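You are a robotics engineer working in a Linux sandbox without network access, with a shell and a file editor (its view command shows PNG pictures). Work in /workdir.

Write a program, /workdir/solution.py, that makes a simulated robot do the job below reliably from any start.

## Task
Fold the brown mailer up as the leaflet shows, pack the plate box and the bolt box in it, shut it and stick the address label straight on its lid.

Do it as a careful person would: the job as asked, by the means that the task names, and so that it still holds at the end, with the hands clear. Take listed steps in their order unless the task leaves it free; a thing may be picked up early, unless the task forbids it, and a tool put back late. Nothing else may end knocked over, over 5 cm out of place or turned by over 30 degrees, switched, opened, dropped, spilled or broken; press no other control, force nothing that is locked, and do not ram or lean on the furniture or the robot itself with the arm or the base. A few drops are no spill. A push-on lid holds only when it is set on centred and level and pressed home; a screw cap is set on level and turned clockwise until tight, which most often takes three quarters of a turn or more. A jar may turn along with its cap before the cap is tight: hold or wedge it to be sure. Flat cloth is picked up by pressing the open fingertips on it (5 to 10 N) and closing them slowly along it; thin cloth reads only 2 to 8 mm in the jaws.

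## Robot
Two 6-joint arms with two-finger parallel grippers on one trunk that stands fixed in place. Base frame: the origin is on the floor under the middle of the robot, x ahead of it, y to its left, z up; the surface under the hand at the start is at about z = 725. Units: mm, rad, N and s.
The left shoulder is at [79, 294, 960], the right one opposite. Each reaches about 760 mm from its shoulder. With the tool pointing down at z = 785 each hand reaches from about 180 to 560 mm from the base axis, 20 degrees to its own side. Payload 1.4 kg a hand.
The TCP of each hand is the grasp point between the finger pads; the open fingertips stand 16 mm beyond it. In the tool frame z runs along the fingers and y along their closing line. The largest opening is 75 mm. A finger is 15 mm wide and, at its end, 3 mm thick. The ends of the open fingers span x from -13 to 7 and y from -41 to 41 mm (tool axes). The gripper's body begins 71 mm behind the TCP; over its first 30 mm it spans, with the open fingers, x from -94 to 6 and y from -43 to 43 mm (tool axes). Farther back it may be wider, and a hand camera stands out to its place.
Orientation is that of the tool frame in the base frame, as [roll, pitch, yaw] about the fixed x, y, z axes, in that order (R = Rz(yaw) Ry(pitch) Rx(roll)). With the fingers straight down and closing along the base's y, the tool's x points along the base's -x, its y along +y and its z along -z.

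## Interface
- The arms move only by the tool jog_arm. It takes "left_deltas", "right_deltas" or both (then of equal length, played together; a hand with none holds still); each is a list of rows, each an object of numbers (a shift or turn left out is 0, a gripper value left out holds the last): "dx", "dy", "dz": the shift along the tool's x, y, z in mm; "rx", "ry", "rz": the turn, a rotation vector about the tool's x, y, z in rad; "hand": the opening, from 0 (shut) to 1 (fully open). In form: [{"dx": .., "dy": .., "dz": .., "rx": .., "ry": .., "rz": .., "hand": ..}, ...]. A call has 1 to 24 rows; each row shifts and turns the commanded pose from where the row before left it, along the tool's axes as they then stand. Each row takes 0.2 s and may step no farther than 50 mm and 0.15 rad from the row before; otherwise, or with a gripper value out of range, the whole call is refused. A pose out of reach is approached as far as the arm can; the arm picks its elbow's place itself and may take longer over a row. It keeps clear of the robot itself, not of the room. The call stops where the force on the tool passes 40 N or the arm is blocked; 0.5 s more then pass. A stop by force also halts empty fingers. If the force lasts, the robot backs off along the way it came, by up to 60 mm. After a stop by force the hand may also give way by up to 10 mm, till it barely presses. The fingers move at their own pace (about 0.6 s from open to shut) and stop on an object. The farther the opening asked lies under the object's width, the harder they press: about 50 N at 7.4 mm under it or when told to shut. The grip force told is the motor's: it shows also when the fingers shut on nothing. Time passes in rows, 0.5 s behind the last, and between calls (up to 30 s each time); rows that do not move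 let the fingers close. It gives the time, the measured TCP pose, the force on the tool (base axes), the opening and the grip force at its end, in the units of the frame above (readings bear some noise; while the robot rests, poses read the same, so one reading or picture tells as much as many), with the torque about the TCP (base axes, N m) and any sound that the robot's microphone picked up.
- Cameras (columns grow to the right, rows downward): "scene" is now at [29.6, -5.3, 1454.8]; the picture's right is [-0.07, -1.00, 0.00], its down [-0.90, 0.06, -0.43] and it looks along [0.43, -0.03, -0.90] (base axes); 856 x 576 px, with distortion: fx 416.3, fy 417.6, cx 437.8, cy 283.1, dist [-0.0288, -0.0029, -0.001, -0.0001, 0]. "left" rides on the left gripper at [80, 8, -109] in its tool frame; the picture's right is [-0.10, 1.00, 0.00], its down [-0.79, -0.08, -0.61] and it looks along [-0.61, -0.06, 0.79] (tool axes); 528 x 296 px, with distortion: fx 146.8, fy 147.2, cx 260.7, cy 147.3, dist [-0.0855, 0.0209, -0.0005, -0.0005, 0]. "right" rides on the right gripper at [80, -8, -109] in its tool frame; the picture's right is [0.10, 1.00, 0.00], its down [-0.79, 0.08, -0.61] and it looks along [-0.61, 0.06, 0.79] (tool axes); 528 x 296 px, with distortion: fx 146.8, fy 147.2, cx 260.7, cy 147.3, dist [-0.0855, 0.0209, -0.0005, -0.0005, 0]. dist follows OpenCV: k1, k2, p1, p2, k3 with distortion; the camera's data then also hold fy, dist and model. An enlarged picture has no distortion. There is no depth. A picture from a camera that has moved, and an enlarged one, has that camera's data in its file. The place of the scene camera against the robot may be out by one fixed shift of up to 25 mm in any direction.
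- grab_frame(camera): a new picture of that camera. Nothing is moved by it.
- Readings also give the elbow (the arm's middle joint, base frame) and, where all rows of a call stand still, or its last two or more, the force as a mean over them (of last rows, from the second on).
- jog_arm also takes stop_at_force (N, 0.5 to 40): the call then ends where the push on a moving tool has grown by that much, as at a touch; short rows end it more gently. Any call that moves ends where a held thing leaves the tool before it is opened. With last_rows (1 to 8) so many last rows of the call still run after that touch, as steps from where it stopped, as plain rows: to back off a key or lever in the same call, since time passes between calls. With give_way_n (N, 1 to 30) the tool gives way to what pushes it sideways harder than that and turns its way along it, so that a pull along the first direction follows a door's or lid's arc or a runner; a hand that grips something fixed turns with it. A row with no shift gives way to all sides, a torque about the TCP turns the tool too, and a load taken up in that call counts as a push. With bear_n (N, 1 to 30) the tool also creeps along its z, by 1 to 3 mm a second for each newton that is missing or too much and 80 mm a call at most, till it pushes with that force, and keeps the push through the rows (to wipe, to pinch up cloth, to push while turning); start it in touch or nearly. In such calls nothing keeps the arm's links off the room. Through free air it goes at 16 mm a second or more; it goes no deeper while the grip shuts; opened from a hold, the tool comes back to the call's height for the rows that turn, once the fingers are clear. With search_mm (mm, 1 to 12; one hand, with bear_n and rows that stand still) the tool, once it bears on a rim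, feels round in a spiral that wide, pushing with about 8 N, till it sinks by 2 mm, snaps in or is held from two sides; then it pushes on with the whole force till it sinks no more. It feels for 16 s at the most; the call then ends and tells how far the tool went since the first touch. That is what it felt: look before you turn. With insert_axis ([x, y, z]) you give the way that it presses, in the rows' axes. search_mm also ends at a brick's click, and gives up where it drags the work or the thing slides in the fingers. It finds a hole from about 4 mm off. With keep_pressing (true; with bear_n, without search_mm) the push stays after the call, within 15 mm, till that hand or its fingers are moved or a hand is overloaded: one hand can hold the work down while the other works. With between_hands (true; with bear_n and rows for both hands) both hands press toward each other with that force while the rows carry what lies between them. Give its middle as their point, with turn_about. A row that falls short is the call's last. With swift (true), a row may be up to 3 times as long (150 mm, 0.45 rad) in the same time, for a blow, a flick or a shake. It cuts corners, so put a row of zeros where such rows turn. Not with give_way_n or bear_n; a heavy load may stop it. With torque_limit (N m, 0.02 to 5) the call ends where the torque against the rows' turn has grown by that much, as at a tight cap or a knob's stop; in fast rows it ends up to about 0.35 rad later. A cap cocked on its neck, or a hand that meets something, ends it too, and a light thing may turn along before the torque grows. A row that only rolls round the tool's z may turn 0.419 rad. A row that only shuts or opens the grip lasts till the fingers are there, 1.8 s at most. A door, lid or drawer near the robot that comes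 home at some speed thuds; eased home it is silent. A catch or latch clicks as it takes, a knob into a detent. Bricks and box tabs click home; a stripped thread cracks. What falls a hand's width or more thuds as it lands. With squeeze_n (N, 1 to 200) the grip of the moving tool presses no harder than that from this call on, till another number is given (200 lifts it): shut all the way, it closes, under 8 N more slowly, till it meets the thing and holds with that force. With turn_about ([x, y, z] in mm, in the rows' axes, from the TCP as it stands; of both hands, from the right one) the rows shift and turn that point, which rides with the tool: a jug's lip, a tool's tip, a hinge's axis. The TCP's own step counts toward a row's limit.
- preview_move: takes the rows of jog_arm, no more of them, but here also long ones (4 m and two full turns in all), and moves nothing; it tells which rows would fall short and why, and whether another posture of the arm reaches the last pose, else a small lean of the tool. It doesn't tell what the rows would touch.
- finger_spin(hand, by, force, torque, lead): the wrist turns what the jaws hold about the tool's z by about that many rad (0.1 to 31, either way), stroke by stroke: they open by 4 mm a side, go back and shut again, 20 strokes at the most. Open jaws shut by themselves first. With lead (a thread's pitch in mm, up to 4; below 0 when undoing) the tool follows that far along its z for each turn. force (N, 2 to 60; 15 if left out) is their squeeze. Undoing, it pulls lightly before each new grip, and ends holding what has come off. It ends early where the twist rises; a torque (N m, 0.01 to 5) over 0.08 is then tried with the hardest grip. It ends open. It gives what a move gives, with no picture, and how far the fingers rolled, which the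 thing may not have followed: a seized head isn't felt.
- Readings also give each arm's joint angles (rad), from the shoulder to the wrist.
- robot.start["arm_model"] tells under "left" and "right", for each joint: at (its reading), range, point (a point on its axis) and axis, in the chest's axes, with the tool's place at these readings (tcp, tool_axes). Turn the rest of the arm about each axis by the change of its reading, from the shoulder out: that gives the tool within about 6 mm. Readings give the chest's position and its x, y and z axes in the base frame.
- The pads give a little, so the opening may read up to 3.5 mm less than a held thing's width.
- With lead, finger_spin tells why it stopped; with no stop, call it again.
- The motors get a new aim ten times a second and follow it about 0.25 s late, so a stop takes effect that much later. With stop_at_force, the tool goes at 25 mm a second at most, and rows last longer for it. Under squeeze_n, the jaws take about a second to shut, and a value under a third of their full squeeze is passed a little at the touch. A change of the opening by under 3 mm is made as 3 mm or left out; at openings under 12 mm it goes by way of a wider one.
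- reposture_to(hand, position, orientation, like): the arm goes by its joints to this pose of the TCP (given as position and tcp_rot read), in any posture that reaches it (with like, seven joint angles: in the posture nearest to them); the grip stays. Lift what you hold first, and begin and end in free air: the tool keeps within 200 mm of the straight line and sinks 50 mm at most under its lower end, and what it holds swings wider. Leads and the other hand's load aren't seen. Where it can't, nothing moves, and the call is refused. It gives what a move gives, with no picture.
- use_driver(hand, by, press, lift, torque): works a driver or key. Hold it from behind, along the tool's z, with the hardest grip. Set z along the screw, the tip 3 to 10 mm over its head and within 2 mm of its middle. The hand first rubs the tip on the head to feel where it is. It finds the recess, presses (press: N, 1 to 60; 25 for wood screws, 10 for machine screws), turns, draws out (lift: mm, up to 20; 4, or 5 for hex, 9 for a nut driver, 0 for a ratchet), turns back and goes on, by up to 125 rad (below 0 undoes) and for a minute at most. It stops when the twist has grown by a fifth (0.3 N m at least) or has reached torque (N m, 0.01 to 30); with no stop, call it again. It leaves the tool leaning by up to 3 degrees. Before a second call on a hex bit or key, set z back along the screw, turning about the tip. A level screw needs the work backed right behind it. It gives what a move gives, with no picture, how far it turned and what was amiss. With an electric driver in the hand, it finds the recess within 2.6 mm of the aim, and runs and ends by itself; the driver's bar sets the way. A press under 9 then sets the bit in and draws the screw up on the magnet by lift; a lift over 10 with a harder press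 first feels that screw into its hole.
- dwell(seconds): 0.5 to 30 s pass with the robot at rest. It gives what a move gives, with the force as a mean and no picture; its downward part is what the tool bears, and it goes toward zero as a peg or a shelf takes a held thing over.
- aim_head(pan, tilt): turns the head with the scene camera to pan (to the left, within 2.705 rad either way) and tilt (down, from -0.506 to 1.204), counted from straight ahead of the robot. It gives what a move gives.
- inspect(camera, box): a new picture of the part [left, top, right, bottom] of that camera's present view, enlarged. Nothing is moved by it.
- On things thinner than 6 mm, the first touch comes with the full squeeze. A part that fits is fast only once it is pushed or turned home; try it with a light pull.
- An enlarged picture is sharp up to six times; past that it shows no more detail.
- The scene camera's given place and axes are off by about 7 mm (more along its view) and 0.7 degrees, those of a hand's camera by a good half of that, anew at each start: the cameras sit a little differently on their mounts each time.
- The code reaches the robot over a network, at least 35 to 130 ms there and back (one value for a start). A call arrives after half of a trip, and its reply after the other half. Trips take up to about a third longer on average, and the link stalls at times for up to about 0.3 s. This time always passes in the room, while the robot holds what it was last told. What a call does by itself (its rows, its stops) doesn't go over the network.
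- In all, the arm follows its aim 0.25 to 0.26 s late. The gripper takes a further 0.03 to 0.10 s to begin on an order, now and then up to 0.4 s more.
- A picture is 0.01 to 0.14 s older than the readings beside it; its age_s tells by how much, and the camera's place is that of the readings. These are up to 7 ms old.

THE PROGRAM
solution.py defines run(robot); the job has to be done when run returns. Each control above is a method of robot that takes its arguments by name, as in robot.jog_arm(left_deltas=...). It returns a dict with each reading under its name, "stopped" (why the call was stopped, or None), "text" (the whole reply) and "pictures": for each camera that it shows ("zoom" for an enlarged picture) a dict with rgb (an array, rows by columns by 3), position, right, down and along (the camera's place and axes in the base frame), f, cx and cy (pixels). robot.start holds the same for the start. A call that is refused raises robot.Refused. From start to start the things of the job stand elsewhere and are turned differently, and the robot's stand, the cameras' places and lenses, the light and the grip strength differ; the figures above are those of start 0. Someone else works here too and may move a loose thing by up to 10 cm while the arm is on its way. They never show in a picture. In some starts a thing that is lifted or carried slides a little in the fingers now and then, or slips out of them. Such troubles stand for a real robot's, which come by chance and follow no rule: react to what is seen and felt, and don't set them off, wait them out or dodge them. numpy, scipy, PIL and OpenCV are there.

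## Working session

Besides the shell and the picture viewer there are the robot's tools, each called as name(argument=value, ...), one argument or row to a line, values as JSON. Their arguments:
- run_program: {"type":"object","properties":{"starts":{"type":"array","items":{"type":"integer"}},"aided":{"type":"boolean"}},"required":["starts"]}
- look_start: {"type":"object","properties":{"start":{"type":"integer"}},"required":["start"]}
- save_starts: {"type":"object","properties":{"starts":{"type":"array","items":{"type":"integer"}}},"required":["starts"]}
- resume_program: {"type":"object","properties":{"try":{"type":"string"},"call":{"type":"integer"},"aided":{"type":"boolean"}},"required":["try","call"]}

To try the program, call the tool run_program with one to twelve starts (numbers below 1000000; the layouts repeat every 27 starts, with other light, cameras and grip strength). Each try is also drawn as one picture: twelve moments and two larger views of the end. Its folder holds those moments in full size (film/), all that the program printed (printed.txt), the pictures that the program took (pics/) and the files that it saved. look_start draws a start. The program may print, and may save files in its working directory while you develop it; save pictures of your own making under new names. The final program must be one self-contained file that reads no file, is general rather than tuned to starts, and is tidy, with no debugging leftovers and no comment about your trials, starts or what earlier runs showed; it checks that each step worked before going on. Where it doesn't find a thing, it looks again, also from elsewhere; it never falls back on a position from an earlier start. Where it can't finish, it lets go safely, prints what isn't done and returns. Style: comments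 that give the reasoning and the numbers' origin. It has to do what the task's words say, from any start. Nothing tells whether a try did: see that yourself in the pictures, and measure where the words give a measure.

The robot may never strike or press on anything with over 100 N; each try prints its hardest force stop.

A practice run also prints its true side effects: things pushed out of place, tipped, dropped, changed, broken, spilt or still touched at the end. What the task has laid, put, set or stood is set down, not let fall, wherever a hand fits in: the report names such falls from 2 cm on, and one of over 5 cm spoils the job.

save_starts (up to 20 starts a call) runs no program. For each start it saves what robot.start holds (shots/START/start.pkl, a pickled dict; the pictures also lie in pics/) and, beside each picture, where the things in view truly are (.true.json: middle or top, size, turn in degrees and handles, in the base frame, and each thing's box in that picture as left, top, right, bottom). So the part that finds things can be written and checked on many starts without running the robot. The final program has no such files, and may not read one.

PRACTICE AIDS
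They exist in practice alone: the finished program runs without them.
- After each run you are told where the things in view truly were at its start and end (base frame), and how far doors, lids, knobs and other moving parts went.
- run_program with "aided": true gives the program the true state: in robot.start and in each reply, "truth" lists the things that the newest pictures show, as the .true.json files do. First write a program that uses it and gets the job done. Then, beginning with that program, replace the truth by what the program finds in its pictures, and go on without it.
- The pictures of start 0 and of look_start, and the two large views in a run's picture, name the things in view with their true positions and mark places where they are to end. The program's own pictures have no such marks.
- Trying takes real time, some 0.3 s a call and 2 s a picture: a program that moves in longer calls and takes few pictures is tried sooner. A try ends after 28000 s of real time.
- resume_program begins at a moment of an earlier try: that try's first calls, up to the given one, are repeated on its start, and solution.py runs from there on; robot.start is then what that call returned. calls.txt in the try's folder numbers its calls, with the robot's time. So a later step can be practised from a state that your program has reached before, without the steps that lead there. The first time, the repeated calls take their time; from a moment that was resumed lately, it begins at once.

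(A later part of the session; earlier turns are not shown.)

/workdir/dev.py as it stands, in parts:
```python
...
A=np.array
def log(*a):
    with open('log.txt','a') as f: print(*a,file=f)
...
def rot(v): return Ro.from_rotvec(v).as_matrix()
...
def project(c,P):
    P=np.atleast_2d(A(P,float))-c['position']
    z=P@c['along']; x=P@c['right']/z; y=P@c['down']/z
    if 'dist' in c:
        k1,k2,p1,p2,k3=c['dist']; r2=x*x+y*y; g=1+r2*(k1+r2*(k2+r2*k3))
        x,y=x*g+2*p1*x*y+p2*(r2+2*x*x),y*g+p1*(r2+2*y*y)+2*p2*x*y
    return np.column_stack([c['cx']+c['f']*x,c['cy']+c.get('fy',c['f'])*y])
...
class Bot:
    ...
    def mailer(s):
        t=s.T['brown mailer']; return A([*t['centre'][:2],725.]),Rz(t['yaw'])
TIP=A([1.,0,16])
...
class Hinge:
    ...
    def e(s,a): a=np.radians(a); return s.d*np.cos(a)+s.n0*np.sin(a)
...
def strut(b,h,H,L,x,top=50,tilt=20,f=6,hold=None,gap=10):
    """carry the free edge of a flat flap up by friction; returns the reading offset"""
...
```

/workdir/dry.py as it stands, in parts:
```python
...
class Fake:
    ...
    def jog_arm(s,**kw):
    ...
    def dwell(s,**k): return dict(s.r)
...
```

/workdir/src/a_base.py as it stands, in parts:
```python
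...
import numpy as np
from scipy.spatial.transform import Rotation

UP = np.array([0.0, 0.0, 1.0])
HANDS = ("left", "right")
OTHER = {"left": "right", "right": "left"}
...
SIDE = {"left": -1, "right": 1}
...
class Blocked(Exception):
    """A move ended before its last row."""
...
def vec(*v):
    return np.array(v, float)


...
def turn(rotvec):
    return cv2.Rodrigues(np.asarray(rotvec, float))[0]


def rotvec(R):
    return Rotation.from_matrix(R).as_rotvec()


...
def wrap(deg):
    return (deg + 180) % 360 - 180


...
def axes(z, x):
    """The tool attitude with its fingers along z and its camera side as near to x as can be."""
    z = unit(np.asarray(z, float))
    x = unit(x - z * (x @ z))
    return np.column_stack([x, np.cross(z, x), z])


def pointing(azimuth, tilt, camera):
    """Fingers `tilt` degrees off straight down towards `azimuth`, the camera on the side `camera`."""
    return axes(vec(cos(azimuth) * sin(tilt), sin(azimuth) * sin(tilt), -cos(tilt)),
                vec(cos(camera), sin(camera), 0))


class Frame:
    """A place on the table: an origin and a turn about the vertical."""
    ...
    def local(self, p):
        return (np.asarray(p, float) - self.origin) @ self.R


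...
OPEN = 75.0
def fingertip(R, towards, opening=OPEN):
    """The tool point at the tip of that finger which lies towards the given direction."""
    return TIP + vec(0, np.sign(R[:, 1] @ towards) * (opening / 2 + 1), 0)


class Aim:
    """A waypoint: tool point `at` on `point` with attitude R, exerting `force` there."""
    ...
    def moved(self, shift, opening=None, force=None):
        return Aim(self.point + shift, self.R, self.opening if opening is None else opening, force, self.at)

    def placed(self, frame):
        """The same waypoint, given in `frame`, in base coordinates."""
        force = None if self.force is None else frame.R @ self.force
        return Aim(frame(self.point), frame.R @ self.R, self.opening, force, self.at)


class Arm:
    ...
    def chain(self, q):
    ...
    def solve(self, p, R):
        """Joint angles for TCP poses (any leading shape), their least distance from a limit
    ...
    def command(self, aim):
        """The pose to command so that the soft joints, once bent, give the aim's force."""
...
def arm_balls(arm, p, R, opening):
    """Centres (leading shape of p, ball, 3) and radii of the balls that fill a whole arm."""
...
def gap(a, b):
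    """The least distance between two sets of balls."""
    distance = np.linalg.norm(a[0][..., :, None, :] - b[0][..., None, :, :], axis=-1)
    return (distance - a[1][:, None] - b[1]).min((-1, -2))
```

View /workdir/tmp/a.jpg

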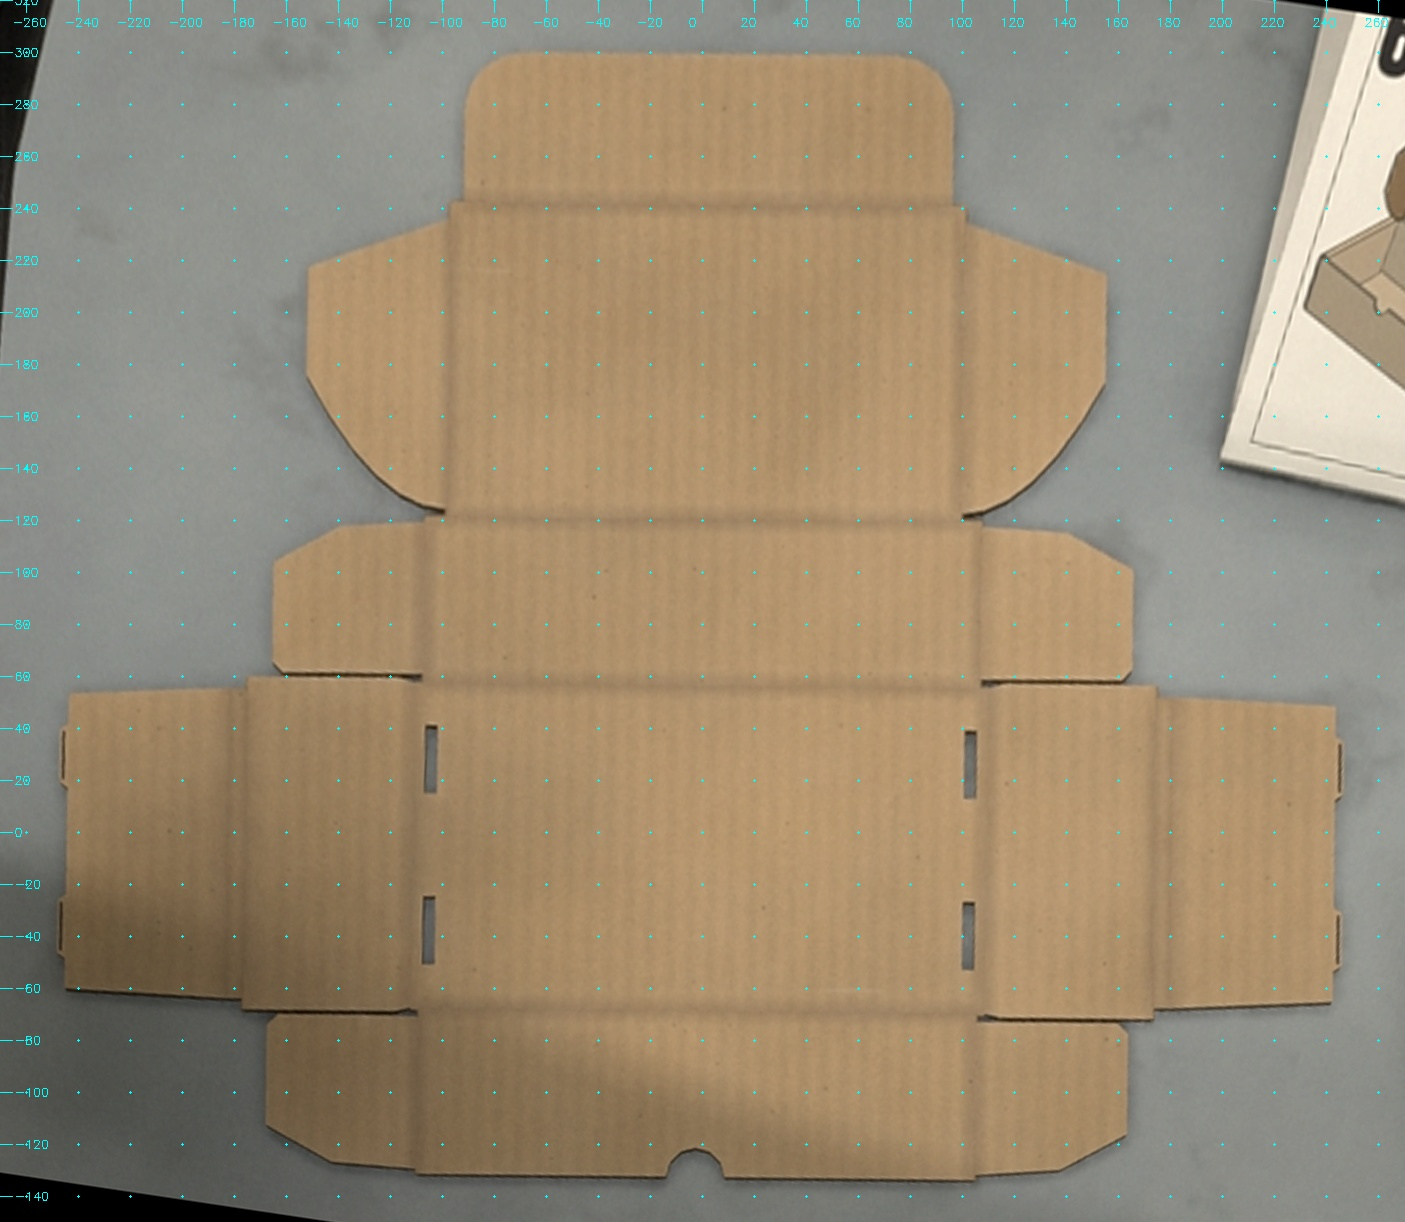

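```bash
cd /workdir; cat > src/b_mailer.py <<'E'


# ---------------------------------------------------------------- the mailer

CARD = 3.0


def _blank():
    """The die-cut blank, measured off a rectified picture (mm; x along the box, y to the lid).
    name: (parent, a point of its crease, the way it lies from there, outline)."""
    both = lambda half: half + [(-x, y) for x, y in half[::-1]]
    notch = [(11, -124), (8, -117), (3, -113.5)]
    panels = {
        "base": (None, None, None, both([(108, -62), (108, 62)])),
        "front": ("base", (0, -62), (0, -1), both([(105.5, -62), (105.5, -124)] + notch)),
        "back": ("base", (0, 62), (0, 1), both([(105, 62), (105, 124.6)])),
        "lid": ("back", (0, 124.6), (0, 1), both([(97, 124.6), (97, 243)])),
        "tuck": ("lid", (0, 243), (0, 1), both([(92.5, 243), (92.5, 282), (90, 291), (83, 298), (73, 301)])),
    }
    ear = [(105, 64), (159, 64), (163, 68), (163, 106), (138, 120), (105, 121.5)]
    wing = [(97, 128), (108, 130), (120, 138), (134, 153), (151, 177), (151, 220), (97, 238)]
    for hand, s in SIDE.items():
        flap = lambda parent, x, outline: (parent, (s * x, 0), (s, 0), [(s * a, b) for a, b in outline])
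        panels.update({
            f"{hand} front ear": flap("front", 105, [(x, -y) for x, y in ear]),
            f"{hand} back ear": flap("back", 105, ear),
            f"{hand} wing": flap("lid", 96.5, wing),
            f"{hand} outer": flap("base", 108, [(108, -63), (171, -63), (171, 63), (108, 63)]),
            f"{hand} top": flap(f"{hand} outer", 171, [(171, -59), (177.4, -59), (177.4, 59), (171, 59)]),
            f"{hand} inner": flap(f"{hand} top", 177.4, [(177.4, -59), (240, -56), (240, 56), (177.4, 59)]),
        })
    return panels


PANELS = _blank()


class Hinge:
    """A crease through `point`; its flap lies along `flat` at 0 degrees and along `raised` at 90."""

    def __init__(self, point, flat, raised=UP):
        self.point, self.flat, self.raised = np.asarray(point, float), np.asarray(flat, float), raised

    def along(self, angle):
        return self.flat * cos(angle) + self.raised * sin(angle)

    def normal(self, angle):
        return self.along(angle + 90)

    def at(self, angle, radius, behind=0.0):
        """A point `radius` out on the flap and `behind` it on the side that pushes it on."""
        return self.point + radius * self.along(angle) - behind * self.normal(angle)


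def panel_poses(angles):
    """For each panel the (R, t) that takes points of the flat blank to their folded places."""
    poses = {}
    for name, (parent, point, way, _) in PANELS.items():
        if parent is None:
            poses[name] = np.eye(3), vec(0, 0, CARD / 2)
            continue
        R, t = poses[parent]
        Q, pivot = turn(vec(way[1], -way[0], 0) * np.radians(angles.get(name, 0.0))), vec(*point, 0)
        poses[name] = R @ Q, t + R @ (pivot - Q @ pivot)
    return poses


def crease(name, angles, x=0.0, y=0.0):
    """The named panel's crease as it now stands (mailer frame), taken at blank position x or y."""
    parent, point, way, _ = PANELS[name]
    R, t = panel_poses(angles)[parent]
    return Hinge(R @ vec(point[0] or x, point[1] or y, 0) + t, R @ vec(*way, 0), R @ UP)


def _samples(outline, pitch=14):
    outline = np.array(outline, np.float32)
    low, high = outline.min(0), outline.max(0)
    grid = [(x, y) for x in np.arange(low[0], high[0], pitch) for y in np.arange(low[1], high[1], pitch)]
    points = [p for p in grid if cv2.pointPolygonTest(outline, (float(p[0]), float(p[1])), True) > 4]
    for a, b in zip(outline, np.roll(outline, -1, 0)):
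        points += list(np.linspace(a, b, int(np.linalg.norm(b - a) / pitch) + 1, endpoint=False))
    return np.c_[np.array(points), np.zeros(len(points))]


SAMPLES = {name: _samples(panel[3]) for name, panel in PANELS.items()}


def card_points(angles, names=PANELS):
    """Points all over the folded card (mailer frame)."""
    poses = panel_poses(angles)
    return np.vstack([SAMPLES[name] @ poses[name][0].T + poses[name][1] for name in names])
E
cat > src/c_rig.py <<'E'


# ---------------------------------------------------------------- moving the hands

class Rig:
    """Both arms. The robot takes relative rows only, so the commanded poses are kept here."""

    def __init__(self, robot):
        self.robot, self.reading = robot, robot.start
        chest = np.array(robot.start["chest position"], float)
        self.arms = {h: Arm(robot.start["arm_model"][h], chest) for h in HANDS}
        self.commanded = {h: self.pose(h) for h in HANDS}
        self.aims = {h: self.here(h) for h in HANDS}

    def pose(self, hand):
        return (np.array(self.reading[hand + "_position"], float),
                Rotation.from_euler("xyz", self.reading[hand + "_tcp_rot"]).as_matrix())

    def tip(self, hand, at=TIP):
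        p, R = self.pose(hand)
        return p + R @ at

    def here(self, hand, at=TIP):
        return Aim(self.tip(hand, at), self.pose(hand)[1], at=at)

    def force(self, hand):
        """The force on the tool."""
        return np.array(self.reading[hand + "_ft_force"], float)

    def opening(self, hand):
        return self.reading[hand + "_gripper_width"]

    def jog(self, **arguments):
        self.reading = self.robot.jog_arm(**arguments)

    def go(self, paths, step=30.0, swing=0.13, **options):
        """Plays {hand: aim or list of aims} together, `step` mm and `swing` rad a row at the most."""
        paths = {h: path if isinstance(path, list) else [path] for h, path in paths.items()}
        now, rows, states = dict(self.commanded), {h: [] for h in paths}, []
        for i in range(max(map(len, paths.values()))):
            aims = {h: path[min(i, len(path) - 1)] for h, path in paths.items()}
            goals, start = {h: self.arms[h].command(aim) for h, aim in aims.items()}, dict(now)
            turns = {h: rotvec(start[h][1].T @ goals[h][1]) for h in paths}
            count = int(np.ceil(max(1, *(max(np.linalg.norm(goals[h][0] - start[h][0]) / step,
                                             np.linalg.norm(turns[h]) / swing) - 1e-6 for h in paths))))
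            for share in np.arange(1, count + 1) / count:
                for h, aim in aims.items():
                    p = start[h][0] + (goals[h][0] - start[h][0]) * share
                    R = start[h][1] @ turn(turns[h] * share)
                    delta = np.r_[now[h][1].T @ (p - now[h][0]), rotvec(now[h][1].T @ R)]
                    rows[h].append(dict(zip(("dx", "dy", "dz", "rx", "ry", "rz"), map(float, delta))))
                    if aim.opening is not None:
                        rows[h][-1]["hand"] = float(np.clip(aim.opening / OPEN, 0, 1))
                    now[h] = p, R
                states.append(dict(now))
        for i in range(0, len(states), 24):
            self.jog(**{h + "_deltas": r[i:i + 24] for h, r in rows.items()}, **options)
            self.commanded = states[min(i + 23, len(states) - 1)]
            if self.reading["stopped"] or "out of reach" in self.reading["text"]:
                # A stop by force puts the commands of both hands where the hands are.
                for h in HANDS if self.reading["stopped"] else paths:
                    self.commanded[h], self.aims[h] = self.pose(h), self.here(h)
                raise Blocked(self.reading["stopped"] or "a pose is out of reach")
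        self.aims.update({h: path[-1] for h, path in paths.items()})

    def wait(self, seconds):
        self.reading = self.robot.dwell(seconds=seconds)

    def touch(self, hand, aim):
        """Lowers the tool point from where it is onto the surface at `aim`; gives the height read there."""
        self.go({hand: [aim.moved(12 * UP), aim.moved(-2 * UP), aim.moved(-2 * UP, force=-1.5 * UP)]}, step=7)
        return self.tip(hand, aim.at)[2]

    def balls(self, hand, aim=None, opening=None):
        aim = aim or self.aims[hand]
        return arm_balls(self.arms[hand], aim.tcp, aim.R, self.opening(hand) if opening is None else opening)

    def glide(self, hand, start, end):
        """Waypoints from one aim to another with all joints turning evenly, which keeps off their limits."""
        arm = self.arms[hand]
        a, b = arm.solve(start.tcp, start.R)[0], arm.solve(end.tcp, end.R)[0]
        poses = [arm.chain(q)[:2] for q in np.linspace(a, b, int(np.abs(b - a).max() / 0.1) + 2)[1:-1]]
        return [Aim(p + R @ TIP, R, end.opening) for p, R in poses] + [end]
E
cat > build.sh <<'E'
#!/bin/bash
# ./build.sh exp.py : core + dev layer + experiment -> solution.py
cd /workdir; cat src/[a-y]_*.py > core.py
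if [ -n "$1" ]; then cat core.py devlayer.py $1 > solution.py; else cat core.py src/z_*.py > solution.py; fi
E
chmod +x build.sh
```

```text
(no output)
```

```bash
cd /workdir; sed -i 's/^from scipy.spatial.transform import Rotation/from scipy.spatial import cKDTree\nfrom scipy.spatial.transform import Rotation/' src/a_base.py
cat > src/m_job.py <<'E'


# ---------------------------------------------------------------- the job

def stack(aims):
    return np.array([a.tcp for a in aims]), np.array([a.R for a in aims])


class Job:
    def __init__(self, robot):
        self.robot, self.rig = robot, Rig(robot)
        self.table = 725.0
        self.mailer, self.angles = None, {}
        self.things = {}

    # ------------------------------------------------------------ getting about

    def obstacles(self, card=True):
        clouds = list(self.things.values()) + ([self.mailer(card_points(self.angles))] if card else [])
        return cKDTree(np.vstack(clouds))

    def clearance(self, hand, aims, tree, other=None):
        """For each aim the arm's least distance from things, table, robot and other arm."""
        opening = self.rig.opening(hand) if aims[-1].opening is None else aims[-1].opening
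        centres, radii = balls = arm_balls(self.rig.arms[hand], *stack(aims), opening)
        free = np.minimum(tree.query(centres)[0] - 3, centres[..., 2] - self.table) - radii
        plate = np.linalg.norm(np.maximum(centres[..., [0, 2]] - vec(245, 735), 0), axis=-1) - radii
        return np.minimum(np.minimum(free, plate).min(-1), gap(balls, other or self.rig.balls(OTHER[hand])) - 15)

    def reach(self, hand, aims):
        return self.rig.arms[hand].solve(*stack(aims))[1].min()

    def home(self, hand, height=230):
        s = -SIDE[hand]
        return Aim(vec(300, s * 400, self.table + height), pointing(0, 10, 180), self.rig.aims[hand].opening)

    def travel(self, hand, goal):
        """Takes a hand that is clear of everything to `goal`, round whatever is in the way."""
        rig, tree = self.rig, self.obstacles()
        start = rig.aims[hand]
        start = Aim(start.point, start.R, goal.opening, at=start.at)
        need = min(20, self.clearance(hand, [start, goal], tree).min() - 1)
        random, best = np.random.default_rng(0), None
        for attempt in range(120):
            vias = []
            if attempt in (1, 2):
                vias = [start.moved(50 * attempt * UP), goal.moved(50 * attempt * UP)]
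            elif attempt > 2:
                vias = [a.moved(random.uniform(0, 100) * UP - random.uniform(0, 80) * a.R[:, 2]) for a in (start, goal)]
                if attempt % 2:
                    vias.insert(1, self.home(hand).moved(random.normal(0, 50, 3), goal.opening))
            stops = [start] + vias + [goal]
            if vias and self.reach(hand, vias) < 0.03:
                continue
            path = [a for one, two in zip(stops, stops[1:]) for a in rig.glide(hand, one, two)]
            free = self.clearance(hand, path, tree).min()
            if best is None or free > best[0]:
                best = free, path
            if free >= need:
                break
        self.note(f"travel {hand} attempt {attempt} free {best[0]:.0f} need {need:.0f}")
        rig.go({hand: best[1]}, step=45, swing=0.145)

    def note(self, *text):
        pass

    # ------------------------------------------------------------ holding the card down

    def holder(self, hand, spots, work, shapes, frame=None):
        """The best way for `hand` to stand on one of the spots with both fingertips, clear of the
        other hand's aims `work` and of the card in all `shapes`. Gives (score, aim)."""
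        frame = frame or self.mailer
        options = [Aim((*spot, CARD), pointing(azimuth, tilt, azimuth + 180), OPEN).placed(frame)
                   for spot in spots for tilt in (0, 12, 24, 36) for azimuth in range(0, 360, 30)]
        p, R = stack(options)
        margin = self.rig.arms[hand].solve(p, R)[1]
        options = [a for a, m in zip(options, margin) if m > 0.15]
        if not options:
            return -99, None
        centres, radii = arm_balls(self.rig.arms[hand], *stack(options), OPEN)
        other = arm_balls(self.rig.arms[OTHER[hand]], *stack([a.placed(frame) for a in work]), OPEN)
        apart = gap((centres[:, None], radii), other).min(-1) - 15
        cards = np.vstack([card_points(shape) for shape in shapes])
        tree = cKDTree(np.vstack([frame(cards[cards[:, 2] > 6]), *self.things.values()]))
        free = np.minimum(apart, (tree.query(centres)[0] - radii).min(-1))
        tilt = np.degrees(np.arccos([-a.R[2, 2] for a in options]))
        score = np.minimum(free, 25) - 0.3 * tilt
        return score.max(), options[score.argmax()]

    def hold(self, hand, spots, work, shapes, force=22):
        score, aim = self.holder(hand, spots, work, shapes)
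        self.note(f"holder {hand} score {score:.0f} at {self.mailer.local(aim.point)} z {self.mailer.R.T @ aim.R[:, 2] * 10} x {self.mailer.R.T @ aim.R[:, 0] * 10}")
        self.travel(hand, aim.moved(25 * UP))
        self.rig.go({hand: [aim.moved(8 * UP), aim, aim.moved(0, force=-force * UP)]}, step=10)

    def let_go(self, hand, rise=30):
        aim = self.rig.aims[hand]
        self.rig.go({hand: [aim.moved(0), aim.moved(rise * UP)]}, step=15)

    def slide(self, hand, spot, path, force=9):
        """Drags the mailer by two fingertips on `spot` through the frames of `path`."""
        options = [Aim((*spot, CARD), pointing(azimuth, tilt, azimuth + 180), OPEN)
                   for tilt in (0, 12, 24, 36) for azimuth in range(0, 360, 15)]
        scores = [min(self.reach(hand, [a.placed(f) for f in [self.mailer] + path]), 0.3) + 0.5 * -a.R[2, 2] for a in options]
        aim = options[int(np.argmax(scores))]
        start = aim.placed(self.mailer)
        self.travel(hand, start.moved(25 * UP))
        self.rig.go({hand: [start.moved(8 * UP), start, start.moved(0, force=-force * UP)]}, step=10)
        self.rig.go({hand: [aim.placed(f).moved(0, force=-force * UP) for f in path]}, step=10, swing=0.06)
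        self.mailer = path[-1]
        self.let_go(hand)

    # ------------------------------------------------------------ folding

    def play(self, hand, aims, **options):
        self.rig.go({hand: [a.placed(self.mailer) for a in aims]}, **options)

    @staticmethod
    def edge_aim(hinge, length, camera):
        R = axes(-hinge.along(70), camera)
        return Aim(hinge.at(0, length) * vec(1, 1, 0), R, OPEN, at=fingertip(R, hinge.flat))

    def lift_edge(self, hand, hinge, length, camera, top=62):
        """Carries the cut edge of a flat flap up by friction, pushing along the flap like a strut."""
        rig, edge = self.rig, self.edge_aim(hinge, length, camera)
        outside = edge.moved(12 * hinge.flat)
        self.travel(hand, outside.moved(25 * UP).placed(self.mailer))
        floor = (rig.touch(hand, outside.placed(self.mailer)) - self.table) * UP
        pushed = edge.moved(floor - 36 * hinge.flat)
        self.play(hand, [outside.moved(floor - 3 * UP), pushed.moved(-3 * UP)], step=6)
        self.play(hand, [pushed.moved(4 * UP)], step=2)
        touching = self.mailer.local(rig.tip(hand, edge.at))
        if self.dry:
            touching = edge.point
        self.note(f"edge read {(touching - edge.point) @ hinge.flat:.0f} floor {floor[2]:.1f}")
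        felt = Hinge(touching - length * hinge.flat, hinge.flat)
        self.play(hand, [Aim(felt.at(a, length), edge.R, OPEN, hinge.normal(a) - 6 * hinge.along(a), edge.at)
                         for a in np.linspace(0, top, 12)], step=4)
        self.snap("strut")
        self.play(hand, [Aim(felt.at(top, length) + 45 * hinge.flat, edge.R, OPEN, at=edge.at)], step=12)

    def fold_front(self):
        hand, x = "left", -80
        hinge, camera = crease("front", {}, x=x), vec(-1, 0, 0)
        finger = lambda point, tilt: Aim(point, pointing(90, tilt, 180), 0)
        scoop = [finger(hinge.at(0, 80, -30), 35), finger(hinge.at(0, 75, -9), 40), finger(hinge.at(0, 42, -9), 40)]
        arc = [finger(hinge.at(a, 42, 5), np.interp(a, (60, 120), (40, 15))) for a in range(30, 151, 10)]
        self.hold("right", [(60, 25), (70, 30)], [self.edge_aim(hinge, 62, camera)] + scoop + arc,
                  [{"front": a} for a in (90, 120, 145)])
        self.lift_edge(hand, hinge, 62, camera)
        self.play(hand, scoop, step=10)
        self.snap("scoop")
        self.play(hand, arc, step=12)
        self.rig.wait(8)
        self.snap("over")
        self.play(hand, arc[:2:-1] + [arc[3].moved(vec(0, -20, 60))], step=15)
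        self.angles["front"] = 85
        self.snap("front")

    def fold_back(self):
        hand, s = "left", -1
        ear, camera = crease("left back ear", {}, y=90), vec(0, -1, 0)
        hinge = crease("back", {}, x=s * 88)
        finger = lambda point, tilt, azimuth=0: Aim(point, pointing(90 + s * (90 - azimuth), tilt, -90), 0)
        scoop = [finger(ear.at(0, 80, -30), 40), finger(ear.at(0, 72, -8), 55), finger(ear.at(0, 30, -8), 55),
                 finger(hinge.at(0, 34, -8), 55)]
        arc = [finger(hinge.at(a, np.interp(a, (20, 60), (36, 42)), 7), 50) for a in range(30, 151, 10)]
        self.hold("right", [(40, -20), (60, -20), (60, -10)], [self.edge_aim(ear, 58, camera)] + scoop + arc[:7],
                  [{**self.angles, "back": a} for a in (45, 85)])
        self.lift_edge(hand, ear, 58, camera)
        self.play(hand, scoop, step=10)
        self.snap("scoop")
        self.play(hand, arc[:6], step=12)
        self.snap("up")
        self.angles["back"] = 75
        self.let_go("right")
        self.hold("right", [(205, -10), (205, 10)], arc[6:], [{**self.angles, "back": a} for a in (90, 110, 130, 145)])
        self.play(hand, arc[6:], step=12)
        self.rig.wait(8)
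        self.snap("over")
        self.play(hand, arc[:3:-1] + [arc[4].moved(vec(s * 90, 0, 20))], step=15)
        self.angles["back"] = 85
        self.snap("back")
E
cat > devlayer.py <<'E'

# ================= development layer =================
import os, sys, json, pickle
sys.path.insert(0, '/workdir')
import dev
from dev import log
np.set_printoptions(precision=0, suppress=True, linewidth=200)
Job.dry = 'DRY' in os.environ
TRUTH = {}
NAMES = {'front wall': 'front', 'back wall': 'back', 'outer wall': 'outer', 'wall top': 'top', 'inner wall': 'inner', 'lid wing': 'wing', 'tuck flap': 'tuck'}
def pname(n):
    n = n.replace('brown mailer ', '')
    for a, b in NAMES.items(): n = n.replace(a, b)
    return n
def sname(n): return pname(n).replace('left ', 'L').replace('right ', 'R').replace('front ear', 'fe').replace('back ear', 'be')
class Counted:
    def __init__(s, robot): s._r = robot; s.n = 0; s.start = robot.start; s.Refused = robot.Refused; s.take(robot.start)
    def take(s, r):
        for t in r.get('truth') or []: TRUTH[t['name']] = t
    def __getattr__(s, k):
        f = getattr(s._r, k)
        def g(*a, **kw):
            r = f(*a, **kw); s.n += 1; s.take(r); return r
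        return g
VERB = [0]
_jog = Rig.jog
def jog(s, **kw):
    _jog(s, **kw); r = s.reading
    extra = [l for l in r['text'].split('\n') if l and not l.startswith(('left_', 'right_', 'chest', 'time', 'head', 'left joints', 'right joints'))]
    if extra: log(f"{r['time_s']:.0f}s", *[e[:200] for e in extra])
Rig.jog = jog
_go = Rig.go
def go(s, paths, **kw):
    ln = sys._getframe(1); ln = ln.f_back if ln.f_code.co_name in ('play', 'touch') else ln
    where = f"{ln.f_code.co_name}:{ln.f_lineno}"
    if Job.dry:
        for h, path in paths.items():
            path = path if isinstance(path, list) else [path]
            m = s.arms[h].solve(*stack(path))[1].min()
            cm = [s.arms[h].command(a) for a in path]
            mc = s.arms[h].solve(np.array([c[0] for c in cm]), np.array([c[1] for c in cm]))[1].min()
            g = min(gap(s.balls(h, a, a.opening), s.balls(OTHER[h])) for a in path) if len(paths) == 1 else 99
            if min(m, mc) < 0.08 or g < 15: log('WARN', where, h, f'margin {m:.2f} cmd {mc:.2f} gap {g:.0f}')
    _go(s, paths, **kw)
    if VERB[0]:
        log(f"{s.reading['time_s']:.0f}s {where}", *[f"{h[0]} e{JOB.mailer.R.T @ (s.tip(h, s.aims[h].at) - s.aims[h].point)} F{JOB.mailer.R.T @ s.force(h)} w{s.opening(h):.0f}" for h in paths])
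Rig.go = go
def note(s, *t): log('  ', *t)
Job.note = note
STRIP = []
def addstrip(rgb, tag):
    im = cv2.resize(np.ascontiguousarray(rgb[:, :, ::-1]), (480, 323), interpolation=cv2.INTER_AREA)
    im = (255 * (im / 255.) ** 0.7).astype('uint8'); cv2.putText(im, f'{len(STRIP)} {tag}', (5, 22), 0, 0.7, (0, 255, 255), 2); STRIP.append(im)
    k = (len(STRIP) - 1) // 12 * 12; L = STRIP[k:]; L = L + [im * 0] * (-len(L) % 4)
    cv2.imwrite(f'strip{k // 12}.jpg', np.vstack([np.hstack(L[i:i + 4]) for i in range(0, len(L), 4)]))
def snap(s, tag='', at=(0, 0, 50), half=120, cam='scene', box=None):
    if s.dry: return
    if cam == 'scene':
        if not hasattr(s, '_scene'): s._scene = s.robot.grab_frame(camera='scene')['pictures']['scene']
        u, v = dev.project(s._scene, s.mailer(*at))[0]; hv = half * 576 / 856
        u = np.clip(u, half, 856 - half); v = np.clip(v, hv, 575 - hv); box = [u - half, v - hv, u + half, v + hv]
    r = s.robot.inspect(camera=cam, box=[int(b) for b in box]) if box is not None else s.robot.grab_frame(camera=cam)
    addstrip(r['pictures']['zoom' if box is not None else cam]['rgb'], tag); tr = r.get('truth') or []
    log(f"SNAP {len(STRIP) - 1} {r['time_s']:.0f}s {tag}:", *sorted(f"{sname(t['name'])}={t['now']:.0f}" for t in tr if 'now' in t and abs(t['now']) > 1.5),
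        *[f"| {t['centre']} yaw {t['yaw']:.0f} tilt {t['tilt']}" for t in tr if t['name'] == 'brown mailer'])
Job.snap = snap
def block(centre, yaw, size):
    g = np.meshgrid(*[np.linspace(-a / 2, a / 2, int(a / 12) + 2) for a in size])
    return Frame(centre, yaw)(np.stack(g, -1).reshape(-1, 3))
def true_look(s, fresh=True):
    if s.dry and s.mailer is not None: return
    if fresh and not s.dry: s.robot.grab_frame(camera='scene')
    t = TRUTH['brown mailer']; s.mailer = Frame([*t['centre'][:2], 725.], t['yaw'])
    for k in ('plate box', 'bolt box'):
        if k in TRUTH: t = TRUTH[k]; s.things[k] = block(t['centre'], t['yaw'], t['size'])
    if 'address label' in TRUTH and 'feeder' not in s.things:
        t = TRUTH['address label']; f = Frame([*t['centre'][:2], 762], t['yaw'])
        s.things['feeder'] = np.vstack([block(f(0, 46, 0), f.yaw, (120, 118, 75)), block(f(0, 0, 38), f.yaw, (90, 75, 1))])
    for n, t in TRUTH.items():
        if 'now' in t: s.angles[pname(n)] = t['now']
def begin(robot, state=None):
    global JOB
    robot = Counted(robot)
    if 'arm_model' not in robot.start: robot.start['arm_model'] = pickle.load(open('/workdir/shots/0/start.pkl', 'rb'))['arm_model']
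    JOB = job = Job(robot); job.base_calls = 0
    if state:
        d = pickle.load(open(state, 'rb'))
        job.rig.commanded = d['cmd']; job.rig.aims = {h: Aim(*a) for h, a in d['aims'].items()}; job.mailer = Frame(*d['mailer']); job.angles = d['angles']; job.things = d['things']; job.base_calls = d['n']
        for k, v in d['truth'].items(): TRUTH.setdefault(k, v)
        if Job.dry: robot._r.set(d['cmd'], d['open'])
    return job
def mark(job, name):
    n = job.base_calls + job.robot.n
    pickle.dump(dict(cmd=job.rig.commanded, aims={h: (a.point, a.R, a.opening, a.force, a.at) for h, a in job.rig.aims.items()}, mailer=(job.mailer.origin, job.mailer.yaw),
                     angles=job.angles, things=job.things, n=n, truth=TRUTH, open={h: job.rig.opening(h) for h in HANDS}), open(f'{name}.pkl', 'wb'))
    log(f'MARK {name} call {job.robot.n} (+{job.base_calls})')
E
cat > dry.py <<'E'
import sys,glob,runpy,os,time
sys.path.insert(0,'/workdir')
from dev import *
class Fake:
    class Refused(Exception): pass
    def __init__(s,n):
        s.start=pickle.load(open(f'/workdir/shots/{n}/start.pkl','rb'))
        T={t['name']:t for f in glob.glob(f'/workdir/shots/{n}/pics/*.true.json') for t in json.load(open(f))['things']}
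        s.start['truth']=list(T.values()); s.r=dict(s.start); s.r.pop('truth')
        s.c={h:pose(s.r,h) for h in('left','right')}; s.n=0; s.r['text']=''; s.rows=0
    def set(s,c,w):
        s.c=dict(c)
        for h in w: s.r[h+'_gripper_width']=w[h]
    def jog_arm(s,**kw):
        s.n+=1
        for h in s.c:
            for i,w in enumerate(kw.get(h+'_deltas',[])):
                p,R=s.c[h]; d=A([w.get(a,0) for a in('dx','dy','dz')]); v=A([w.get(a,0) for a in('rx','ry','rz')])
                assert np.linalg.norm(d)<=50 and np.linalg.norm(v)<=.15
                s.c[h]=p+R@d,R@rot(v); s.r['time_s']+=.2
                if 'hand' in w: s.r[h+'_gripper_width']=75*w['hand']
            p=s.c[h][0].copy(); s.r[h+'_position']=list(p); s.r[h+'_tcp_rot']=list(Ro.from_matrix(s.c[h][1]).as_euler('xyz'))
        s.r['time_s']+=.6
        return dict(s.r)
    def grab_frame(s,camera): return dict(s.r)
    def inspect(s,camera,box): return dict(s.r,pictures={'zoom':s.start['pictures'][camera]})
    def dwell(s,seconds): s.r['time_s']+=seconds; return dict(s.r)
    def aim_head(s,**k): return dict(s.r)
os.makedirs('/workdir/tmp/dry',exist_ok=True); os.chdir('/workdir/tmp/dry'); os.system('rm -f *'); os.environ['DRY']='1'
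f=Fake(int(sys.argv[1])); t=time.time()
try: runpy.run_path('/workdir/solution.py')['run'](f); print('dry ok',f.n,'calls',round(f.r['time_s']),'s; cpu',round(time.time()-t,1))
finally: os.system("grep -E '%s' log.txt"%(sys.argv[2] if len(sys.argv)>2 else 'WARN|holder|attempt [0-9][0-9]'))
E
cat > exp.py <<'E'
def run(robot):
    job = begin(robot); true_look(job); VERB[0] = 1
    a = job.mailer; goal = Frame(vec(440, 40, 725), -90)
    job.slide('left', (-40, 0), [Frame(a.origin + (goal.origin - a.origin) * t, a.yaw + wrap(goal.yaw - a.yaw) * t) for t in np.linspace(0, 1, 8)[1:]])
    job.travel('left', job.home('left')); true_look(job); job.snap('slid'); mark(job, 'slid')
    job.fold_front(); job.let_go('right'); true_look(job); mark(job, 'front')
    job.fold_back(); job.let_go('right'); true_look(job); mark(job, 'back')
E
./build.sh exp.py; python3 dry.py 10
```

```text
WARN travel:446 left margin 0.38 cmd 0.38 gap -2
WARN slide:492 left margin 0.77 cmd 0.77 gap -0
WARN slide:493 left margin 0.70 cmd 0.72 gap 5
   holder right score -6 at [70. 30.  3.] z [ -1.   2. -10.] x [ 5. -8. -2.]
   holder right score 13 at [ 60. -10.   3.] z [ 0.  4. -9.] x [-0. -9. -4.]
WARN lift_edge:521 left margin 0.07 cmd 0.08 gap 76
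WARN fold_back:555 left margin -0.15 cmd -0.15 gap 134
   holder right score 9 at [205. -10.   3.] z [  0.   0. -10.] x [-5. -9.  0.]
dry ok 34 calls 109 s; cpu 0.6
```

```bash
cd /workdir; ls; wc -l src/*.py *.py; cat build.sh; cat exp.py; cat devlayer.py; cat dry.py
```

```text
__pycache__
build.sh
core.py
dev.py
devlayer.py
dry.py
exp.py
last.sh
maps.py
old
pics
runs
shots
solution.py
src
start0
t1.py
tmp
   210 src/a_base.py
    91 src/b_mailer.py
    83 src/c_rig.py
   183 src/m_job.py
   567 core.py
   200 dev.py
    96 devlayer.py
    32 dry.py
     7 exp.py
    22 maps.py
   670 solution.py
    28 t1.py
  2189 total
#!/bin/bash
# ./build.sh exp.py : core + dev layer + experiment -> solution.py
cd /workdir; cat src/[a-y]_*.py > core.py
if [ -n "$1" ]; then cat core.py devlayer.py $1 > solution.py; else cat core.py src/z_*.py > solution.py; fi
def run(robot):
    job = begin(robot); true_look(job); VERB[0] = 1
    a = job.mailer; goal = Frame(vec(440, 40, 725), -90)
    job.slide('left', (-40, 0), [Frame(a.origin + (goal.origin - a.origin) * t, a.yaw + wrap(goal.yaw - a.yaw) * t) for t in np.linspace(0, 1, 8)[1:]])
    job.travel('left', job.home('left')); true_look(job); job.snap('slid'); mark(job, 'slid')
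    job.fold_front(); job.let_go('right'); true_look(job); mark(job, 'front')
    job.fold_back(); job.let_go('right'); true_look(job); mark(job, 'back')

# ================= development layer =================
import os, sys, json, pickle
sys.path.insert(0, '/workdir')
import dev
from dev import log
np.set_printoptions(precision=0, suppress=True, linewidth=200)
Job.dry = 'DRY' in os.environ
TRUTH = {}
NAMES = {'front wall': 'front', 'back wall': 'back', 'outer wall': 'outer', 'wall top': 'top', 'inner wall': 'inner', 'lid wing': 'wing', 'tuck flap': 'tuck'}
def pname(n):
    n = n.replace('brown mailer ', '')
    for a, b in NAMES.items(): n = n.replace(a, b)
    return n
def sname(n): return pname(n).replace('left ', 'L').replace('right ', 'R').replace('front ear', 'fe').replace('back ear', 'be')
class Counted:
    def __init__(s, robot): s._r = robot; s.n = 0; s.start = robot.start; s.Refused = robot.Refused; s.take(robot.start)
    def take(s, r):
        for t in r.get('truth') or []: TRUTH[t['name']] = t
    def __getattr__(s, k):
        f = getattr(s._r, k)
        def g(*a, **kw):
            r = f(*a, **kw); s.n += 1; s.take(r); return r
        return g
VERB = [0]
_jog = Rig.jog
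def jog(s, **kw):
    _jog(s, **kw); r = s.reading
    extra = [l for l in r['text'].split('\n') if l and not l.startswith(('left_', 'right_', 'chest', 'time', 'head', 'left joints', 'right joints'))]
    if extra: log(f"{r['time_s']:.0f}s", *[e[:200] for e in extra])
Rig.jog = jog
_go = Rig.go
def go(s, paths, **kw):
    ln = sys._getframe(1); ln = ln.f_back if ln.f_code.co_name in ('play', 'touch') else ln
    where = f"{ln.f_code.co_name}:{ln.f_lineno}"
    if Job.dry:
        for h, path in paths.items():
            path = path if isinstance(path, list) else [path]
            m = s.arms[h].solve(*stack(path))[1].min()
            cm = [s.arms[h].command(a) for a in path]
            mc = s.arms[h].solve(np.array([c[0] for c in cm]), np.array([c[1] for c in cm]))[1].min()
            g = min(gap(s.balls(h, a, a.opening), s.balls(OTHER[h])) for a in path) if len(paths) == 1 else 99
            if min(m, mc) < 0.08 or g < 15: log('WARN', where, h, f'margin {m:.2f} cmd {mc:.2f} gap {g:.0f}')
    _go(s, paths, **kw)
    if VERB[0]:
        log(f"{s.reading['time_s']:.0f}s {where}", *[f"{h[0]} e{JOB.mailer.R.T @ (s.tip(h, s.aims[h].at) - s.aims[h].point)} F{JOB.mailer.R.T @ s.force(h)} w{s.opening(h):.0f}" for h in paths])
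Rig.go = go
def note(s, *t): log('  ', *t)
Job.note = note
STRIP = []
def addstrip(rgb, tag):
    im = cv2.resize(np.ascontiguousarray(rgb[:, :, ::-1]), (480, 323), interpolation=cv2.INTER_AREA)
    im = (255 * (im / 255.) ** 0.7).astype('uint8'); cv2.putText(im, f'{len(STRIP)} {tag}', (5, 22), 0, 0.7, (0, 255, 255), 2); STRIP.append(im)
    k = (len(STRIP) - 1) // 12 * 12; L = STRIP[k:]; L = L + [im * 0] * (-len(L) % 4)
    cv2.imwrite(f'strip{k // 12}.jpg', np.vstack([np.hstack(L[i:i + 4]) for i in range(0, len(L), 4)]))
def snap(s, tag='', at=(0, 0, 50), half=120, cam='scene', box=None):
    if s.dry: return
    if cam == 'scene':
        if not hasattr(s, '_scene'): s._scene = s.robot.grab_frame(camera='scene')['pictures']['scene']
        u, v = dev.project(s._scene, s.mailer(*at))[0]; hv = half * 576 / 856
        u = np.clip(u, half, 856 - half); v = np.clip(v, hv, 575 - hv); box = [u - half, v - hv, u + half, v + hv]
    r = s.robot.inspect(camera=cam, box=[int(b) for b in box]) if box is not None else s.robot.grab_frame(camera=cam)
    addstrip(r['pictures']['zoom' if box is not None else cam]['rgb'], tag); tr = r.get('truth') or []
    log(f"SNAP {len(STRIP) - 1} {r['time_s']:.0f}s {tag}:", *sorted(f"{sname(t['name'])}={t['now']:.0f}" for t in tr if 'now' in t and abs(t['now']) > 1.5),
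        *[f"| {t['centre']} yaw {t['yaw']:.0f} tilt {t['tilt']}" for t in tr if t['name'] == 'brown mailer'])
Job.snap = snap
def block(centre, yaw, size):
    g = np.meshgrid(*[np.linspace(-a / 2, a / 2, int(a / 12) + 2) for a in size])
    return Frame(centre, yaw)(np.stack(g, -1).reshape(-1, 3))
def true_look(s, fresh=True):
    if s.dry and s.mailer is not None: return
    if fresh and not s.dry: s.robot.grab_frame(camera='scene')
    t = TRUTH['brown mailer']; s.mailer = Frame([*t['centre'][:2], 725.], t['yaw'])
    for k in ('plate box', 'bolt box'):
        if k in TRUTH: t = TRUTH[k]; s.things[k] = block(t['centre'], t['yaw'], t['size'])
    if 'address label' in TRUTH and 'feeder' not in s.things:
        t = TRUTH['address label']; f = Frame([*t['centre'][:2], 762], t['yaw'])
        s.things['feeder'] = np.vstack([block(f(0, 46, 0), f.yaw, (120, 118, 75)), block(f(0, 0, 38), f.yaw, (90, 75, 1))])
    for n, t in TRUTH.items():
        if 'now' in t: s.angles[pname(n)] = t['now']
def begin(robot, state=None):
    global JOB
    robot = Counted(robot)
    if 'arm_model' not in robot.start: robot.start['arm_model'] = pickle.load(open('/workdir/shots/0/start.pkl', 'rb'))['arm_model']
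    JOB = job = Job(robot); job.base_calls = 0
    if state:
        d = pickle.load(open(state, 'rb'))
        job.rig.commanded = d['cmd']; job.rig.aims = {h: Aim(*a) for h, a in d['aims'].items()}; job.mailer = Frame(*d['mailer']); job.angles = d['angles']; job.things = d['things']; job.base_calls = d['n']
        for k, v in d['truth'].items(): TRUTH.setdefault(k, v)
        if Job.dry: robot._r.set(d['cmd'], d['open'])
    return job
def mark(job, name):
    n = job.base_calls + job.robot.n
    pickle.dump(dict(cmd=job.rig.commanded, aims={h: (a.point, a.R, a.opening, a.force, a.at) for h, a in job.rig.aims.items()}, mailer=(job.mailer.origin, job.mailer.yaw),
                     angles=job.angles, things=job.things, n=n, truth=TRUTH, open={h: job.rig.opening(h) for h in HANDS}), open(f'{name}.pkl', 'wb'))
    log(f'MARK {name} call {job.robot.n} (+{job.base_calls})')
import sys,glob,runpy,os,time
sys.path.insert(0,'/workdir')
from dev import *
class Fake:
    class Refused(Exception): pass
    def __init__(s,n):
        s.start=pickle.load(open(f'/workdir/shots/{n}/start.pkl','rb'))
        T={t['name']:t for f in glob.glob(f'/workdir/shots/{n}/pics/*.true.json') for t in json.load(open(f))['things']}
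        s.start['truth']=list(T.values()); s.r=dict(s.start); s.r.pop('truth')
        s.c={h:pose(s.r,h) for h in('left','right')}; s.n=0; s.r['text']=''; s.rows=0
    def set(s,c,w):
        s.c=dict(c)
        for h in w: s.r[h+'_gripper_width']=w[h]
    def jog_arm(s,**kw):
        s.n+=1
        for h in s.c:
            for i,w in enumerate(kw.get(h+'_deltas',[])):
                p,R=s.c[h]; d=A([w.get(a,0) for a in('dx','dy','dz')]); v=A([w.get(a,0) for a in('rx','ry','rz')])
                assert np.linalg.norm(d)<=50 and np.linalg.norm(v)<=.15
                s.c[h]=p+R@d,R@rot(v); s.r['time_s']+=.2
                if 'hand' in w: s.r[h+'_gripper_width']=75*w['hand']
            p=s.c[h][0].copy(); s.r[h+'_position']=list(p); s.r[h+'_tcp_rot']=list(Ro.from_matrix(s.c[h][1]).as_euler('xyz'))
        s.r['time_s']+=.6
        return dict(s.r)
    def grab_frame(s,camera): return dict(s.r)
    def inspect(s,camera,box): return dict(s.r,pictures={'zoom':s.start['pictures'][camera]})
    def dwell(s,seconds): s.r['time_s']+=seconds; return dict(s.r)
    def aim_head(s,**k): return dict(s.r)
os.makedirs('/workdir/tmp/dry',exist_ok=True); os.chdir('/workdir/tmp/dry'); os.system('rm -f *'); os.environ['DRY']='1'
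f=Fake(int(sys.argv[1])); t=time.time()
try: runpy.run_path('/workdir/solution.py')['run'](f); print('dry ok',f.n,'calls',round(f.r['time_s']),'s; cpu',round(time.time()-t,1))
finally: os.system("grep -E '%s' log.txt"%(sys.argv[2] if len(sys.argv)>2 else 'WARN|holder|attempt [0-9][0-9]'))
```

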